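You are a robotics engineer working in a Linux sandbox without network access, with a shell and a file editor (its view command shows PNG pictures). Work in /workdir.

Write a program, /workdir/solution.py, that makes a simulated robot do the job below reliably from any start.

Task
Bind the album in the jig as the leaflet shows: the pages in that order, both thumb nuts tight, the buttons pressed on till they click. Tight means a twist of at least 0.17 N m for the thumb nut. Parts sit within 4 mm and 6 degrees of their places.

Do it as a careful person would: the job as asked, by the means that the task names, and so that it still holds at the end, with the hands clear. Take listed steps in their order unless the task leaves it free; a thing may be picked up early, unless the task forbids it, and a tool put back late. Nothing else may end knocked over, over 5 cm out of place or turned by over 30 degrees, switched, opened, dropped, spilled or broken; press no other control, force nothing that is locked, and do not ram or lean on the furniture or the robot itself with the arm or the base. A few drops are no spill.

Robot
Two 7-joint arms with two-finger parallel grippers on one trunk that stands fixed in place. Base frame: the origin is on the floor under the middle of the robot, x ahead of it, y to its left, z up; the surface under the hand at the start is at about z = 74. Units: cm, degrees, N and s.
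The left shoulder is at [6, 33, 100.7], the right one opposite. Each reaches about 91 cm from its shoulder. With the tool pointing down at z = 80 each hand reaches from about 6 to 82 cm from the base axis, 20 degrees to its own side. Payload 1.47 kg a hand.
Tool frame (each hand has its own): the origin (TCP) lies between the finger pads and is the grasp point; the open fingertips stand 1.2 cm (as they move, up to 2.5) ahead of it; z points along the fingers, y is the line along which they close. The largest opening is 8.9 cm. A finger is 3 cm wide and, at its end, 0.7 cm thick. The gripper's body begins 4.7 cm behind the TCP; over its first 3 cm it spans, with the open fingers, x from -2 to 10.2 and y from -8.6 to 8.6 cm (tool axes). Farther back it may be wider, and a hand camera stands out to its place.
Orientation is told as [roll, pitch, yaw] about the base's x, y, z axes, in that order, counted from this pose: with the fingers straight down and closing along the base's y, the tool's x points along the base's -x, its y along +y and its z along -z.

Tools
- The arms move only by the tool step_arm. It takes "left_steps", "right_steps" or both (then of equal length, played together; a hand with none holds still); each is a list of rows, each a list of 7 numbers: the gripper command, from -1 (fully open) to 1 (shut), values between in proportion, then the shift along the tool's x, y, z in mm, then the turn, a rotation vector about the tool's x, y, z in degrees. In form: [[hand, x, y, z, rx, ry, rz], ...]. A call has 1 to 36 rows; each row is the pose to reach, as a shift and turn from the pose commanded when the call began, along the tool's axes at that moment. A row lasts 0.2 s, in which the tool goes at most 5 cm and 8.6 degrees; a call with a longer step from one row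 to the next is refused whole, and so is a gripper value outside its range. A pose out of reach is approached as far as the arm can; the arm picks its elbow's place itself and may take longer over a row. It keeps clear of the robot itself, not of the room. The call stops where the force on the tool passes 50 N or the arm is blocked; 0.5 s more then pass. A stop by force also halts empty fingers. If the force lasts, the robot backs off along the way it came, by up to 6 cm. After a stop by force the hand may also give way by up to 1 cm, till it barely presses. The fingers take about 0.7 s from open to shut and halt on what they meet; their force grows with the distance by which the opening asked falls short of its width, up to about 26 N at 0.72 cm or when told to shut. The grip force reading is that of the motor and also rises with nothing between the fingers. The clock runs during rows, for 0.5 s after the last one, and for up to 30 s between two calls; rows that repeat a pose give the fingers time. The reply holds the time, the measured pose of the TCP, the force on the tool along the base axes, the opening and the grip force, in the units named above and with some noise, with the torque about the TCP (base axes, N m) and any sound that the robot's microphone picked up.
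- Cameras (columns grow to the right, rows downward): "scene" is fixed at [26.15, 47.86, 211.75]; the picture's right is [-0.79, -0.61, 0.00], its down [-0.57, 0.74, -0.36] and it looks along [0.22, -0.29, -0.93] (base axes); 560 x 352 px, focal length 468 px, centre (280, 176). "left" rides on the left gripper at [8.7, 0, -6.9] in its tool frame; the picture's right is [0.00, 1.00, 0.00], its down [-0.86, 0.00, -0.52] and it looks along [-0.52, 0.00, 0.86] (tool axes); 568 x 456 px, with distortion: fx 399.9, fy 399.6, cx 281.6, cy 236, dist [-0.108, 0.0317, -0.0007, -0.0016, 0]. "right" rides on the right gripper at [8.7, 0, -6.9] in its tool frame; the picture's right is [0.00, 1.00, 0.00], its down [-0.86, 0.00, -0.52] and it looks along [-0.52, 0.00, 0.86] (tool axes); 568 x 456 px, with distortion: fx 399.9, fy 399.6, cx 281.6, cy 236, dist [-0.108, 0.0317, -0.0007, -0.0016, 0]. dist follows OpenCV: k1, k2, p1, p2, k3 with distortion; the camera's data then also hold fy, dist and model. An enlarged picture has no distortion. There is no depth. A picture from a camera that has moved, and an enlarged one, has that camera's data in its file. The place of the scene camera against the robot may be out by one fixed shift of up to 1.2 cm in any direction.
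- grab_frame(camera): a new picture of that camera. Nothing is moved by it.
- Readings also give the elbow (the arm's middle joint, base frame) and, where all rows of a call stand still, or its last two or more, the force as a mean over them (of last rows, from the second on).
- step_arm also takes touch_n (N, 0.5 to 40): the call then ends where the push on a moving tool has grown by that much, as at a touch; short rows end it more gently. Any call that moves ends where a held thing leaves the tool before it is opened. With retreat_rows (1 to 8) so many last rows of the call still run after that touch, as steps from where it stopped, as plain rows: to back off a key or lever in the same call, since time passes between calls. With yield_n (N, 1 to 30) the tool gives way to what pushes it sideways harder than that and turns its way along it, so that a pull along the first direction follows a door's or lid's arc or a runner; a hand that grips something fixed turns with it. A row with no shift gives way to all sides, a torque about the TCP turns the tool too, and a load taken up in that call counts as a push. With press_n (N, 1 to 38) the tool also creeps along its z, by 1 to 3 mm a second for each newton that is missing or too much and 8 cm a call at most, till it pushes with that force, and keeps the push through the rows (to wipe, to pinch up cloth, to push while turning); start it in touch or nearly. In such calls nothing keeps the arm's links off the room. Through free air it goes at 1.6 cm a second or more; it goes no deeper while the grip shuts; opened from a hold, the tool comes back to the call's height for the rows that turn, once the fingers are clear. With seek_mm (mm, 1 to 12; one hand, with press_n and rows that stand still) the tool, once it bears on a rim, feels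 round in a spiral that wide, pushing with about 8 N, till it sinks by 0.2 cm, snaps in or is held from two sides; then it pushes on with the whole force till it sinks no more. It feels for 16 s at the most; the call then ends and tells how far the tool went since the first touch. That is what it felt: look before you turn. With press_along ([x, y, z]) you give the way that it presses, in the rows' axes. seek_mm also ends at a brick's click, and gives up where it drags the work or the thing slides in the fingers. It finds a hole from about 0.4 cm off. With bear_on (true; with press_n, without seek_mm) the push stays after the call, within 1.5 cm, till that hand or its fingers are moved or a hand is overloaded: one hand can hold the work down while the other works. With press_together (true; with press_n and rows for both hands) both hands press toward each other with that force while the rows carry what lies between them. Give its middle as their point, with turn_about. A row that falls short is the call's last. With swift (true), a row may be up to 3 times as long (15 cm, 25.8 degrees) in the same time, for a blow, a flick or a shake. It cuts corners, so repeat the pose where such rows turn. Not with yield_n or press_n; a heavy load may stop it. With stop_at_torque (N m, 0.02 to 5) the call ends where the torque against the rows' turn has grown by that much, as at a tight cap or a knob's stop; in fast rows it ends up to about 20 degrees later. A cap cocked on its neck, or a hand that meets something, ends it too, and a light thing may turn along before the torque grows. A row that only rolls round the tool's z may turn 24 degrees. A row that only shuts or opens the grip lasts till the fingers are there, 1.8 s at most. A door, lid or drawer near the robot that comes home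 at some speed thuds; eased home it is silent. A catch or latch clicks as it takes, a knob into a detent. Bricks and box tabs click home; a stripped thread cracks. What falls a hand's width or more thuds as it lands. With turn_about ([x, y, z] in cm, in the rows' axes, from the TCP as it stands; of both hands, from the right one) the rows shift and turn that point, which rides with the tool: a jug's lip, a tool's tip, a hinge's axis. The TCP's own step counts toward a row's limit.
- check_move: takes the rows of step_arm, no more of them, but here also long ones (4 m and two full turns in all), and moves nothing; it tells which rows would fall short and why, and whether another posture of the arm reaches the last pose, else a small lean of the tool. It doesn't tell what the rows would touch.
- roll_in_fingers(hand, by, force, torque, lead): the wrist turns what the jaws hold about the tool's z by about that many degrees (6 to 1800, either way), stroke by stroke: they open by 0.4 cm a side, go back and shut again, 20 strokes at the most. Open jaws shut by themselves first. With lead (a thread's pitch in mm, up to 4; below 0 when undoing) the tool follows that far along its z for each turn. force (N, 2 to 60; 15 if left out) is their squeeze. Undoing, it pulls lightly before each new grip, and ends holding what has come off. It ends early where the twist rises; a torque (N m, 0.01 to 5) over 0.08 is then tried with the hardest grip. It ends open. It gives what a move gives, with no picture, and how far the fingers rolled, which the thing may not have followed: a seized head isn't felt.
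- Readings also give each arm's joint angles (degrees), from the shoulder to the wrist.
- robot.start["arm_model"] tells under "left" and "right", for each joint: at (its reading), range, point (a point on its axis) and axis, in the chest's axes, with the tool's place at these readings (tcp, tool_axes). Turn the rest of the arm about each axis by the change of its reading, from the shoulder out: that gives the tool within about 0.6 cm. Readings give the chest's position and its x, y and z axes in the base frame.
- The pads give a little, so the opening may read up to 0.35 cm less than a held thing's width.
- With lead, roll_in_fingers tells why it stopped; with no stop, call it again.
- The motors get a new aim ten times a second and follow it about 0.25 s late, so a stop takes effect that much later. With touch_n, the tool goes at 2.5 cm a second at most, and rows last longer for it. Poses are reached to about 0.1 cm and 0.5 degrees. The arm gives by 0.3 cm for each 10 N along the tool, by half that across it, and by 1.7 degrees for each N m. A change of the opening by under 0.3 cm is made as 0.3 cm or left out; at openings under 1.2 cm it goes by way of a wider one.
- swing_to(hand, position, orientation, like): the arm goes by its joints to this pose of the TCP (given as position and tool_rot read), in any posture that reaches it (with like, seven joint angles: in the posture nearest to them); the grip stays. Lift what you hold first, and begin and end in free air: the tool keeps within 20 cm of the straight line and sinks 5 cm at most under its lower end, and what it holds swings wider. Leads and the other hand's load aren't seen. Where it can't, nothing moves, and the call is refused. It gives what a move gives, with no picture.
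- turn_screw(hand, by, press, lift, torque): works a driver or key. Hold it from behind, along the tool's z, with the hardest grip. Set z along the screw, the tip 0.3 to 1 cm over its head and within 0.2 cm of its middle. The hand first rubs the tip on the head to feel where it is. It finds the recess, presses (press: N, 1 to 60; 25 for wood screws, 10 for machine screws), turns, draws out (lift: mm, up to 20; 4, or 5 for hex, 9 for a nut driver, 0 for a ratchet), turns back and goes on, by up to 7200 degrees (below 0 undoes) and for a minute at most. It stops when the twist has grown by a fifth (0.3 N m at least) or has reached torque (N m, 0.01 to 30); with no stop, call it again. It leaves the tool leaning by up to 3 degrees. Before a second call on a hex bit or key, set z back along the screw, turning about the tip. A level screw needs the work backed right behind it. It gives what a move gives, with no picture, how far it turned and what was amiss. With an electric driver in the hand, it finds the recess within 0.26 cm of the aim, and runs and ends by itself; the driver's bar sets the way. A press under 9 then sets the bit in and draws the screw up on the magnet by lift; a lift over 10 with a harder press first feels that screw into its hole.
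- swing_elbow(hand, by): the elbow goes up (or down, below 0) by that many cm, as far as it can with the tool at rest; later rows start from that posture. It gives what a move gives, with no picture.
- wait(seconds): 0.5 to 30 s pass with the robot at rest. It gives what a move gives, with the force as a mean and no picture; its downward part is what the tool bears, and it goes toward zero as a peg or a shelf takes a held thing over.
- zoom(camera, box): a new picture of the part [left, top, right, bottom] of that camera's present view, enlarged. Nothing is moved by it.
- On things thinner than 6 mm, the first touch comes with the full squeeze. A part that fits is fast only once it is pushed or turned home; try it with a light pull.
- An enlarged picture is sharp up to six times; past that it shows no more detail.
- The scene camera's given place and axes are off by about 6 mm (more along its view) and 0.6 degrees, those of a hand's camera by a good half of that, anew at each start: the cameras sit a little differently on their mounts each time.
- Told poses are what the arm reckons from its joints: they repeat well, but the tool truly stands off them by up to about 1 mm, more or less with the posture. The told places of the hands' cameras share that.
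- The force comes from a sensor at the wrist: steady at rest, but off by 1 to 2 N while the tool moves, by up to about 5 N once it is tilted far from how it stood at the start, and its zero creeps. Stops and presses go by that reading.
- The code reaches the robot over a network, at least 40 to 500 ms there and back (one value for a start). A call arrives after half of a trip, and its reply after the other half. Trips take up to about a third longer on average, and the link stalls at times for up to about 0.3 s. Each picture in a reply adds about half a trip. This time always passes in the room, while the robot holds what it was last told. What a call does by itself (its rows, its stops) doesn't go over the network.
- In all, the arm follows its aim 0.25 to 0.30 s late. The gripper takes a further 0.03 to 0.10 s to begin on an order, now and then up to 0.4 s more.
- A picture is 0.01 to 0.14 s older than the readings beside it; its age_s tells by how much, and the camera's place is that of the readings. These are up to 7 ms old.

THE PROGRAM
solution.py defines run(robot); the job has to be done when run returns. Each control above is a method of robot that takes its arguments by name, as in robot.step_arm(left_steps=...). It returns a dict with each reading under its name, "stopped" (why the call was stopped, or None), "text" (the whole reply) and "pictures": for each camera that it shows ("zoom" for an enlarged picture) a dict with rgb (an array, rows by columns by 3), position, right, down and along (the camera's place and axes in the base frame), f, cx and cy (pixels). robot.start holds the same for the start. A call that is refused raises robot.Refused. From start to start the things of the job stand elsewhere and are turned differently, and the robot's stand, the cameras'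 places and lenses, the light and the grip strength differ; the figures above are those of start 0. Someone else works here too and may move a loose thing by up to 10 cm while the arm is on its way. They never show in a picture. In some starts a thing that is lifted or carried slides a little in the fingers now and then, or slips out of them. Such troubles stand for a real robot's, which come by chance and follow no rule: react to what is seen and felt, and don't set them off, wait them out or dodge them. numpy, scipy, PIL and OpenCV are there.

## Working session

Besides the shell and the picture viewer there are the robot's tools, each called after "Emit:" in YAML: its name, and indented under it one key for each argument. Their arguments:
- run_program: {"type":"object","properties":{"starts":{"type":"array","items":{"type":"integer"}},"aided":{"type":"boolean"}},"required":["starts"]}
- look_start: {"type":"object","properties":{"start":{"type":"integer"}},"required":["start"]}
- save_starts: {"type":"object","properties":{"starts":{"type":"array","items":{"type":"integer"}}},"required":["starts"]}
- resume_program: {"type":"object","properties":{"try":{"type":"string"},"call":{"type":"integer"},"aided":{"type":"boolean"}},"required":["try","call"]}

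Start 0 reads:
time_s: 0.0
left_position: [48.37, 22.74, 100.4]
left_tool_rot: [0.0, -0.2, 0.1]
left_ft_force: [0.0, 0.0, 0.0]
left_torque: [0.0, 0.0, 0.0]
left_width: 8.87
left_finger_force: 0.0
left_joint angles: [93.1, -26.6, -68.3, 118.1, -25.8, 73.9, -145.2]
left_elbow: [11.5, 44.09, 127.8]
right_position: [52.54, -22.23, 98.55]
right_tool_rot: [0.0, 0.0, 0.0]
right_ft_force: [0.0, 0.0, 0.0]
right_torque: [0.0, 0.0, 0.0]
right_width: 8.87
right_finger_force: 0.0
right_joint angles: [-69.5, 23.3, 92.6, 111.9, -24.8, 71.0, -148.1]
right_elbow: [14.89, -41.8, 127.71]
chest position: [0.0, -0.01, 100.72]
chest axes: [[1.0, 0.0004, 0.0], [-0.0004, 1.0, 0.0], [0.0, 0.0, 1.0]]
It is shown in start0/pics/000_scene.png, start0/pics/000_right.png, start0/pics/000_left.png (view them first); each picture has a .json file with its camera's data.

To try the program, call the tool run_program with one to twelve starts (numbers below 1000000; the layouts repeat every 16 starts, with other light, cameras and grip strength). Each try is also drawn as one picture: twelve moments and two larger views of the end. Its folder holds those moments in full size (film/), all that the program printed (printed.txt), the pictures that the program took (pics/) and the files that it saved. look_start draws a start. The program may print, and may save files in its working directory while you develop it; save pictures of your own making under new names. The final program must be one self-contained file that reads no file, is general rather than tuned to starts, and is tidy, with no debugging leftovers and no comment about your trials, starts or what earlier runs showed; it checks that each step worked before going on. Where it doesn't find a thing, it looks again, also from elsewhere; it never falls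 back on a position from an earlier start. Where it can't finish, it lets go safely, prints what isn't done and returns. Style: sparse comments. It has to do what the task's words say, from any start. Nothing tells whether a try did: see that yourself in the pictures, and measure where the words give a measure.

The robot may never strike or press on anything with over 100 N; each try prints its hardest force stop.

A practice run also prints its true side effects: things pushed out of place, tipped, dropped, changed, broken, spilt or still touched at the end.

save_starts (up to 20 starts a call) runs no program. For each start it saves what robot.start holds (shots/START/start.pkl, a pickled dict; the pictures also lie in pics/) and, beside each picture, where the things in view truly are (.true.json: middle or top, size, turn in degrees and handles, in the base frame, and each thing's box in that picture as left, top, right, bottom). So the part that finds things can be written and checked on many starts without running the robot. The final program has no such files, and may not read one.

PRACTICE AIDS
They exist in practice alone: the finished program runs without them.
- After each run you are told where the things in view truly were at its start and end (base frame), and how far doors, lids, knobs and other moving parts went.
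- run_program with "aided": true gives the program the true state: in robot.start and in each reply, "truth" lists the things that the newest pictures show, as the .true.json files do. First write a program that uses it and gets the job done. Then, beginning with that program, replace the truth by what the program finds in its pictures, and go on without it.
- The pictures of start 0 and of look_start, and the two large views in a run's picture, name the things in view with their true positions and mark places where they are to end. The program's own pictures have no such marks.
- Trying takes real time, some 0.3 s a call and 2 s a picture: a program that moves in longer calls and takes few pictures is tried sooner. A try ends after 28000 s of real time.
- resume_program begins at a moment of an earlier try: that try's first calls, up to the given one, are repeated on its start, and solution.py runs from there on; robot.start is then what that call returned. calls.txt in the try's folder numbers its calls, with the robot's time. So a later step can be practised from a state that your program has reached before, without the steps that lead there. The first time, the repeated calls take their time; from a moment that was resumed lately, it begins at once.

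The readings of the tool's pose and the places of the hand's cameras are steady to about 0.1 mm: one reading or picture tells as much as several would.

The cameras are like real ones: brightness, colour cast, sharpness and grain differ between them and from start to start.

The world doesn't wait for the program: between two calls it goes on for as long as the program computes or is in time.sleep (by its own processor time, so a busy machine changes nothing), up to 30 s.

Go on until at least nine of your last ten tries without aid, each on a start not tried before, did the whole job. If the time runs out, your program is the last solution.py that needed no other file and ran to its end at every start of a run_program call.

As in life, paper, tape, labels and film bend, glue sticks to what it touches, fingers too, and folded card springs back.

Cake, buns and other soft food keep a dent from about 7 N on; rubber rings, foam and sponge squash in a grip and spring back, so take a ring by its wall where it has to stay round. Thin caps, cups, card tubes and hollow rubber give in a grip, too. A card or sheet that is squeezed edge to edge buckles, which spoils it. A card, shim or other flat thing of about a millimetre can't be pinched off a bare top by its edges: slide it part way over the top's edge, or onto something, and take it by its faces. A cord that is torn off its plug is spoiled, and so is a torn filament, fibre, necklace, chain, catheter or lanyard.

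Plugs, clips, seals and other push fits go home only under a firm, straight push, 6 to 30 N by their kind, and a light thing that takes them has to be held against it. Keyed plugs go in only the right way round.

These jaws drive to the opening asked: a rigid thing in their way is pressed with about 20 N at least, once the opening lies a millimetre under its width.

```bash
cd /workdir; ls -laR . | head -50; cat start0/pics/*.json; python3 -c "import cv2, scipy, numpy; print(cv2.__version__, scipy.__version__, numpy.__version__)"; nproc; free -g
```

```text
.:
total 16
drwxr-xr-x  4 agent agent 4096 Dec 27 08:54 .
drwxr-xr-x 22 root  root  4096 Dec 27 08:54 ..
drwxr-xr-x  2 agent agent 4096 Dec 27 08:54 pics
drwxr-xr-x  3 agent agent 4096 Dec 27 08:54 start0

./pics:
total 8
drwxr-xr-x 2 agent agent 4096 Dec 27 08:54 .
drwxr-xr-x 4 agent agent 4096 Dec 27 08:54 ..

./start0:
total 12
drwxr-xr-x 3 agent agent 4096 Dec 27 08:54 .
drwxr-xr-x 4 agent agent 4096 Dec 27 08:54 ..
drwxr-xr-x 2 agent agent 4096 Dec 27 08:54 pics

./start0/pics:
total 1032
drwxr-xr-x 2 agent agent   4096 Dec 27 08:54 .
drwxr-xr-x 3 agent agent   4096 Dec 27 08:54 ..
-rw-r--r-- 1 agent agent    271 Jan  1  1970 000_left.json
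-rw-r--r-- 1 agent agent 373514 Jan  1  1970 000_left.png
-rw-r--r-- 1 agent agent    273 Jan  1  1970 000_right.json
-rw-r--r-- 1 agent agent 328716 Jan  1  1970 000_right.png
-rw-r--r-- 1 agent agent    197 Jan  1  1970 000_scene.json
-rw-r--r-- 1 agent agent 324562 Jan  1  1970 000_scene.png
{"position": [39.61, 22.75, 107.16], "right": [-0.0041, 1.0, -0.0009], "down": [0.8547, 0.0039, 0.519], "along": [0.519, 0.0014, -0.8548], "f": 399.9, "cx": 281.6, "cy": 236.0, "fy": 399.6, "dist": [-0.108, 0.0317, -0.0007, -0.0016, 0], "model": "radial", "age_s": 0.047}{"position": [43.88, -22.31, 105.43], "right": [-0.0012, 1.0, -0.001], "down": [0.8559, 0.0015, 0.5171], "along": [0.5171, -0.0002, -0.8559], "f": 399.9, "cx": 281.6, "cy": 236.0, "fy": 399.6, "dist": [-0.108, 0.0317, -0.0007, -0.0016, 0], "model": "radial", "age_s": 0.03}{"position": [26.15, 47.86, 211.75], "right": [-0.7945, -0.6073, 0.0], "down": [-0.5667, 0.7414, -0.3595], "along": [0.2183, -0.2857, -0.9331], "f": 468.5, "cx": 280.0, "cy": 176.0, "age_s": 0.021}4.12.0 1.16.1 2.3.5
2
               total        used        free      shared  buff/cache   available
Mem:               3           0           3           0           0           3
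Swap:              0           0           0
```

View /workdir/start0/pics/000_scene.png

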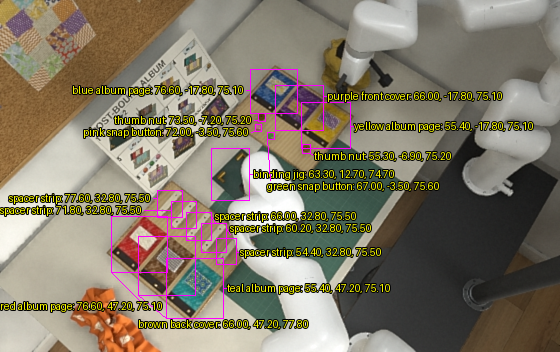

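View /workdir/start0/pics/000_right.png

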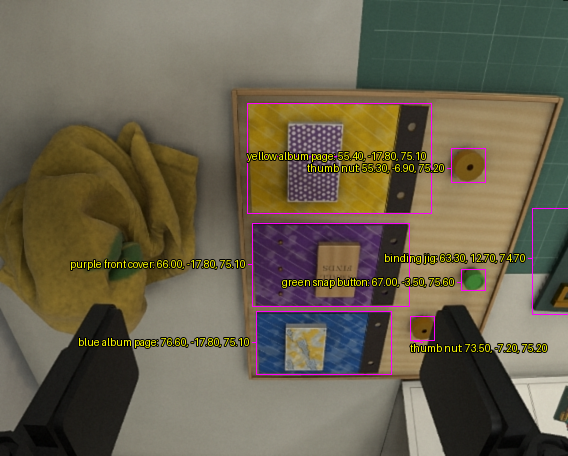

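View /workdir/start0/pics/000_left.png

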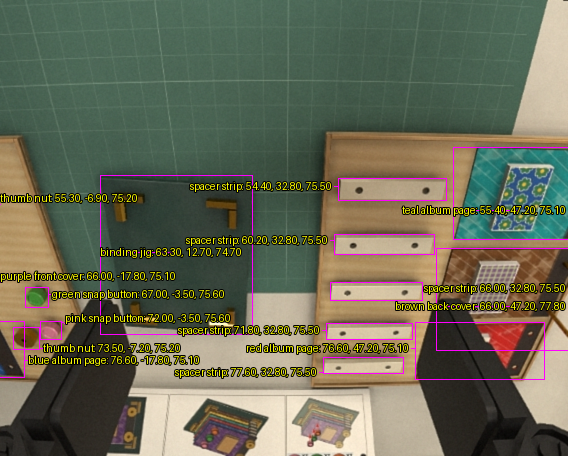

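Emit:
save_starts:
  starts: [0,1,2,3,4,5,6,7,8,9,10,11,12,13,14,15]

```text
shots/0: start.pkl, pics/000_scene.true.json, pics/000_right.true.json, pics/000_left.true.json
shots/1: start.pkl, pics/000_scene.true.json, pics/000_right.true.json, pics/000_left.true.json
shots/2: start.pkl, pics/000_scene.true.json, pics/000_right.true.json, pics/000_left.true.json
shots/3: start.pkl, pics/000_scene.true.json, pics/000_right.true.json, pics/000_left.true.json
shots/4: start.pkl, pics/000_scene.true.json, pics/000_right.true.json, pics/000_left.true.json
shots/5: start.pkl, pics/000_scene.true.json, pics/000_right.true.json, pics/000_left.true.json
shots/6: start.pkl, pics/000_scene.true.json, pics/000_right.true.json, pics/000_left.true.json
shots/7: start.pkl, pics/000_scene.true.json, pics/000_right.true.json, pics/000_left.true.json
shots/8: start.pkl, pics/000_scene.true.json, pics/000_right.true.json, pics/000_left.true.json
shots/9: start.pkl, pics/000_scene.true.json, pics/000_right.true.json, pics/000_left.true.json
shots/10: start.pkl, pics/000_scene.true.json, pics/000_right.true.json, pics/000_left.true.json
shots/11: start.pkl, pics/000_scene.true.json, pics/000_right.true.json, pics/000_left.true.json
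shots/12: start.pkl, pics/000_scene.true.json, pics/000_right.true.json, pics/000_left.true.json
shots/13: start.pkl, pics/000_scene.true.json, pics/000_right.true.json, pics/000_left.true.json
shots/14: start.pkl, pics/000_scene.true.json, pics/000_right.true.json, pics/000_left.true.json
shots/15: start.pkl, pics/000_scene.true.json, pics/000_right.true.json, pics/000_left.true.json
```

Emit:
look_start:
  start: 1

```text
time_s: 0.0
left_position: [38.62, 6.42, 106.46]
left_tool_rot: [-0.1, -0.1, 0.0]
left_ft_force: [0.0, 0.0, 0.0]
left_torque: [0.0, 0.0, 0.0]
left_width: 8.89
left_finger_force: 0.0
left_joint angles: [37.3, -11.5, 1.7, 113.1, 0.4, 78.2, -141.2]
left_elbow: [5.28, 33.32, 130.49]
right_position: [40.55, -22.32, 107.8]
right_tool_rot: [0.0, 0.0, 0.0]
right_ft_force: [0.0, 0.0, 0.0]
right_torque: [0.0, 0.0, 0.0]
right_width: 8.89
right_finger_force: 0.0
right_joint angles: [78.1, -35.8, -44.1, 119.7, -24.0, 87.9, -139.1]
right_elbow: [6.71, -47.48, 126.7]
chest position: [-0.0, 0.01, 100.7]
chest axes: [[1.0, 0.0004, 0.0], [-0.0004, 1.0, 0.0], [0.0, 0.0, 1.0]]
pictures: runs/002_start1/pics/000_scene.png, runs/002_start1/pics/000_right.png, runs/002_start1/pics/000_left.png
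```

```bash
cd /workdir; ls shots/0 shots/0/pics; cat shots/0/pics/000_scene.true.json; echo; cat shots/0/pics/000_left.true.json; python3 -c "
import pickle
d=pickle.load(open('shots/0/start.pkl','rb'))
for k,v in d.items():
    if k!='pictures': print(k, v)
print({k:{a:(b if a!='rgb' else b.shape) for a,b in v.items()} for k,v in d['pictures'].items()})
"
```

```text
shots/0:
pics
start.pkl

shots/0/pics:
000_left.json
000_left.png
000_left.true.json
000_right.json
000_right.png
000_right.true.json
000_scene.json
000_scene.png
000_scene.true.json
{"time_s": 0.0, "things": [{"name": "binding jig", "centre": [63.3, 12.7, 74.7], "size": [18.4, 13.8, 1.5], "yaw": -4.0, "tilt": 0, "foot_top_z": [74.0, 75.5], "box": [211, 148, 249, 200]}, {"name": "brown back cover", "centre": [66.0, 47.2, 77.8], "size": [14.0, 9.4, 6.4], "yaw": -90.0, "tilt": 0, "foot_top_z": [74.6, 81.0], "box": [138, 236, 195, 295]}, {"name": "spacer strip", "centre": [54.4, 32.8, 75.5], "size": [1.8, 9.4, 0.7], "yaw": 0.0, "tilt": 0, "foot_top_z": [75.2, 75.9], "box": [216, 238, 236, 264]}, {"name": "yellow album page", "centre": [55.4, -17.8, 75.1], "size": [14.0, 9.4, 0.9], "yaw": -90.0, "tilt": 0, "foot_top_z": [74.6, 75.5], "box": [301, 102, 350, 148]}, {"name": "spacer strip", "centre": [60.2, 32.8, 75.5], "size": [1.8, 9.4, 0.7], "yaw": 0.0, "tilt": 0, "foot_top_z": [75.2, 75.9], "box": [201, 223, 226, 252]}, {"name": "teal album page", "centre": [55.4, 47.2, 75.1], "size": [14.0, 9.4, 0.9], "yaw": -90.0, "tilt": 0, "foot_top_z": [74.6, 75.5], "box": [166, 258, 223, 318]}, {"name": "spacer strip", "centre": [66.0, 32.8, 75.5], "size": [1.8, 9.4, 0.7], "yaw": 0.0, "tilt": 0, "foot_top_z": [75.2, 75.9], "box": [186, 212, 211, 240]}, {"name": "red album page", "centre": [76.6, 47.2, 75.1], "size": [14.0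, 9.4, 0.9], "yaw": -90.0, "tilt": 0, "foot_top_z": [74.6, 75.5], "box": [111, 216, 167, 272]}, {"name": "spacer strip", "centre": [71.8, 32.8, 75.5], "size": [1.8, 9.4, 0.7], "yaw": 0.0, "tilt": 0, "foot_top_z": [75.2, 75.9], "box": [171, 201, 196, 228]}, {"name": "blue album page", "centre": [76.6, -17.8, 75.1], "size": [14.0, 9.4, 0.9], "yaw": -90.0, "tilt": 0, "foot_top_z": [74.6, 75.5], "box": [250, 69, 297, 113]}, {"name": "spacer strip", "centre": [77.6, 32.8, 75.5], "size": [1.8, 9.4, 0.7], "yaw": 0.0, "tilt": 0, "foot_top_z": [75.2, 75.9], "box": [157, 190, 182, 217]}, {"name": "purple front cover", "centre": [66.0, -17.8, 75.1], "size": [14.0, 9.4, 1.1], "yaw": -90.0, "tilt": 0, "foot_top_z": [74.6, 75.7], "box": [275, 85, 323, 130]}, {"name": "thumb nut", "centre": [55.3, -6.9, 75.2], "size": [2.5, 2.5, 1.3], "yaw": -176.0, "tilt": 0, "foot_top_z": [74.6, 75.9], "box": [302, 144, 310, 153]}, {"name": "thumb nut", "centre": [73.5, -7.2, 75.2], "size": [2.5, 2.5, 1.3], "yaw": 88.0, "tilt": 0, "foot_top_z": [74.6, 75.9], "box": [258, 113, 265, 121]}, {"name": "pink snap button", "centre": [72.0, -3.5, 75.6], "size": [2.0, 1.9, 0.9], "yaw": 90.0, "tilt": 0, "foot_top_z": [75.2, 76.1], "box": [255, 124, 261, 131]}, {"name": "green snap button", "centre": [67.0, -3.5, 75.6], "size": [2.0, 1.9, 0.9], "yaw": 90.0, "tilt": 0, "foot_top_z": [75.2, 76.1], "box": [267, 132, 274, 139]}]}
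{"time_s": 0.0, "things": [{"name": "binding jig", "centre": [63.3, 12.7, 74.7], "size": [18.4, 13.8, 1.5], "yaw": -4.0, "tilt": 0, "foot_top_z": [74.0, 75.5], "box": [100, 175, 252, 334]}, {"name": "brown back cover", "centre": [66.0, 47.2, 77.8], "size": [14.0, 9.4, 6.4], "yaw": -90.0, "tilt": 0, "foot_top_z": [74.6, 81.0], "box": [436, 248, 583, 350]}, {"name": "spacer strip", "centre": [54.4, 32.8, 75.5], "size": [1.8, 9.4, 0.7], "yaw": 0.0, "tilt": 0, "foot_top_z": [75.2, 75.9], "box": [338, 178, 446, 200]}, {"name": "yellow album page", "centre": [55.4, -17.8, 75.1], "size": [14.0, 9.4, 0.9], "yaw": -90.0, "tilt": 0, "foot_top_z": [74.6, 75.5]}, {"name": "spacer strip", "centre": [60.2, 32.8, 75.5], "size": [1.8, 9.4, 0.7], "yaw": 0.0, "tilt": 0, "foot_top_z": [75.2, 75.9], "box": [334, 234, 434, 254]}, {"name": "teal album page", "centre": [55.4, 47.2, 75.1], "size": [14.0, 9.4, 0.9], "yaw": -90.0, "tilt": 0, "foot_top_z": [74.6, 75.5], "box": [453, 147, 583, 239]}, {"name": "spacer strip", "centre": [66.0, 32.8, 75.5], "size": [1.8, 9.4, 0.7], "yaw": 0.0, "tilt": 0, "foot_top_z": [75.2, 75.9], "box": [330, 282, 422, 300]}, {"name": "red album page", "centre": [76.6, 47.2, 75.1], "size": [14.0, 9.4, 0.9], "yaw": -90.0, "tilt": 0, "foot_top_z": [74.6, 75.5], "box": [415, 322, 544, 379]}, {"name": "spacer strip", "centre": [71.8, 32.8, 75.5], "size": [1.8, 9.4, 0.7], "yaw": 0.0, "tilt": 0, "foot_top_z": [75.2, 75.9], "box": [326, 323, 412, 339]}, {"name": "blue album page", "centre": [76.6, -17.8, 75.1], "size": [14.0, 9.4, 0.9], "yaw": -90.0, "tilt": 0, "foot_top_z": [74.6, 75.5], "box": [-21, 321, 24, 377]}, {"name": "spacer strip", "centre": [77.6, 32.8, 75.5], "size": [1.8, 9.4, 0.7], "yaw": 0.0, "tilt": 0, "foot_top_z": [75.2, 75.9], "box": [323, 357, 403, 373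]}, {"name": "purple front cover", "centre": [66.0, -17.8, 75.1], "size": [14.0, 9.4, 1.1], "yaw": -90.0, "tilt": 0, "foot_top_z": [74.6, 75.7], "box": [-22, 287, -7, 317]}, {"name": "thumb nut", "centre": [55.3, -6.9, 75.2], "size": [2.5, 2.5, 1.3], "yaw": -176.0, "tilt": 0, "foot_top_z": [74.6, 75.9], "box": [-22, 194, -19, 208]}, {"name": "thumb nut", "centre": [73.5, -7.2, 75.2], "size": [2.5, 2.5, 1.3], "yaw": 88.0, "tilt": 0, "foot_top_z": [74.6, 75.9], "box": [13, 327, 39, 349]}, {"name": "pink snap button", "centre": [72.0, -3.5, 75.6], "size": [2.0, 1.9, 0.9], "yaw": 90.0, "tilt": 0, "foot_top_z": [75.2, 76.1], "box": [40, 321, 61, 339]}, {"name": "green snap button", "centre": [67.0, -3.5, 75.6], "size": [2.0, 1.9, 0.9], "yaw": 90.0, "tilt": 0, "foot_top_z": [75.2, 76.1], "box": [25, 287, 48, 307]}]}stopped None
text time_s: 0.0
left_position: [48.37, 22.74, 100.4]
left_tool_rot: [0.0, -0.2, 0.1]
left_ft_force: [0.0, 0.0, 0.0]
left_torque: [0.0, 0.0, 0.0]
left_width: 8.87
left_finger_force: 0.0
left_joint angles: [93.1, -26.6, -68.3, 118.1, -25.8, 73.9, -145.2]
left_elbow: [11.5, 44.09, 127.8]
right_position: [52.54, -22.23, 98.55]
right_tool_rot: [0.0, 0.0, 0.0]
right_ft_force: [0.0, 0.0, 0.0]
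right_torque: [0.0, 0.0, 0.0]
right_width: 8.87
right_finger_force: 0.0
right_joint angles: [-69.5, 23.3, 92.6, 111.9, -24.8, 71.0, -148.1]
right_elbow: [14.89, -41.8, 127.71]
chest position: [0.0, -0.01, 100.72]
chest axes: [[1.0, 0.0004, 0.0], [-0.0004, 1.0, 0.0], [0.0, 0.0, 1.0]]
time_s 0.0
left_position [48.37, 22.74, 100.4]
left_tool_rot [0.0, -0.2, 0.1]
left_ft_force [0.0, 0.0, 0.0]
left_torque [0.0, 0.0, 0.0]
left_width 8.87
left_finger_force 0.0
left_joint angles [93.1, -26.6, -68.3, 118.1, -25.8, 73.9, -145.2]
left_elbow [11.5, 44.09, 127.8]
right_position [52.54, -22.23, 98.55]
right_tool_rot [0.0, 0.0, 0.0]
right_ft_force [0.0, 0.0, 0.0]
right_torque [0.0, 0.0, 0.0]
right_width 8.87
right_finger_force 0.0
right_joint angles [-69.5, 23.3, 92.6, 111.9, -24.8, 71.0, -148.1]
right_elbow [14.89, -41.8, 127.71]
chest position [0.0, -0.01, 100.72]
chest axes [[1.0, 0.0004, 0.0], [-0.0004, 1.0, 0.0], [0.0, 0.0, 1.0]]
arm_model {'left': {'at': [93.14, -26.63, -68.28, 118.1, -25.76, 73.93, -145.18], 'range': [[-175.0, 175.0], [-116.0, 118.0], [-175.0, 175.0], [-3.0, 181.0], [-175.0, 175.0], [-95.0, 178.0], [-175.0, 175.0]], 'point': [[6.0, 33.0, 0.0], [6.0, 33.0, 0.0], [6.72, 46.11, 26.19], [11.49, 44.11, 27.06], [42.06, 27.05, 24.37], [42.06, 27.05, 24.37], [48.34, 22.72, 14.68]], 'axis': [[0.0, 0.0, -1.0], [0.9985, -0.0547, 0.0], [-0.0245, -0.4476, -0.8939], [0.4149, 0.809, -0.4164], [-0.7908, 0.547, 0.2748], [0.5693, 0.8222, 0.0015], [-0.0026, 0.0, 1.0]], 'slides': [False, False, False, False, False, False, False], 'tcp': [48.38, 22.72, -0.3], 'tool_axes': [[-1.0, -0.0022, -0.0026], [-0.0022, 1.0, 0.0], [0.0026, 0.0, -1.0]]}, 'right': {'at': [-69.52, 23.34, 92.64, 111.9, -24.77, 70.97, -148.08], 'range': [[-175.0, 175.0], [-116.0, 118.0], [-175.0, 175.0], [-3.0, 181.0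], [-175.0, 175.0], [-95.0, 178.0], [-175.0, 175.0]], 'point': [[6.0, -33.0, 0.0], [6.0, -33.0, 0.0], [10.06, -43.87, 26.9], [14.9, -41.83, 27.0], [46.05, -26.26, 22.5], [46.05, -26.26, 22.5], [52.51, -22.25, 12.81]], 'axis': [[0.0, 0.0, 1.0], [0.9368, 0.35, 0.0], [0.1386, -0.3711, 0.9182], [-0.3641, 0.8431, 0.3957], [0.8028, 0.4995, -0.3255], [-0.5284, 0.849, -0.0005], [0.0007, -0.0001, -1.0]], 'slides': [False, False, False, False, False, False, False], 'tcp': [52.52, -22.25, -2.17], 'tool_axes': [[-1.0, 0.0004, -0.0007], [0.0004, 1.0, -0.0001], [0.0007, -0.0001, -1.0]]}}
{'scene': {'position': array([ 26.15,  47.86, 211.75]), 'right': array([-0.7945, -0.6073,  0.    ]), 'down': array([-0.5667,  0.7414, -0.3595]), 'along': array([ 0.2183, -0.2857, -0.9331]), 'f': 468.5, 'cx': 280.0, 'cy': 176.0, 'age_s': 0.021, 'rgb': (352, 560, 3)}, 'right': {'position': array([ 43.88, -22.31, 105.43]), 'right': array([-0.0012,  1.    , -0.001 ]), 'down': array([0.8559, 0.0015, 0.5171]), 'along': array([ 5.171e-01, -2.000e-04, -8.559e-01]), 'f': 399.9, 'cx': 281.6, 'cy': 236.0, 'fy': 399.6, 'dist': array([-0.108 ,  0.0317, -0.0007, -0.0016,  0.    ]), 'model': 'radial', 'age_s': 0.03, 'rgb': (456, 568, 3)}, 'left': {'position': array([ 39.61,  22.75, 107.16]), 'right': array([-4.1e-03,  1.0e+00, -9.0e-04]), 'down': array([0.8547, 0.0039, 0.519 ]), 'along': array([ 0.519 ,  0.0014, -0.8548]), 'f': 399.9, 'cx': 281.6, 'cy': 236.0, 'fy': 399.6, 'dist': array([-0.108 ,  0.0317, -0.0007, -0.0016,  0.    ]), 'model': 'radial', 'age_s': 0.047, 'rgb': (456, 568, 3)}}
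```

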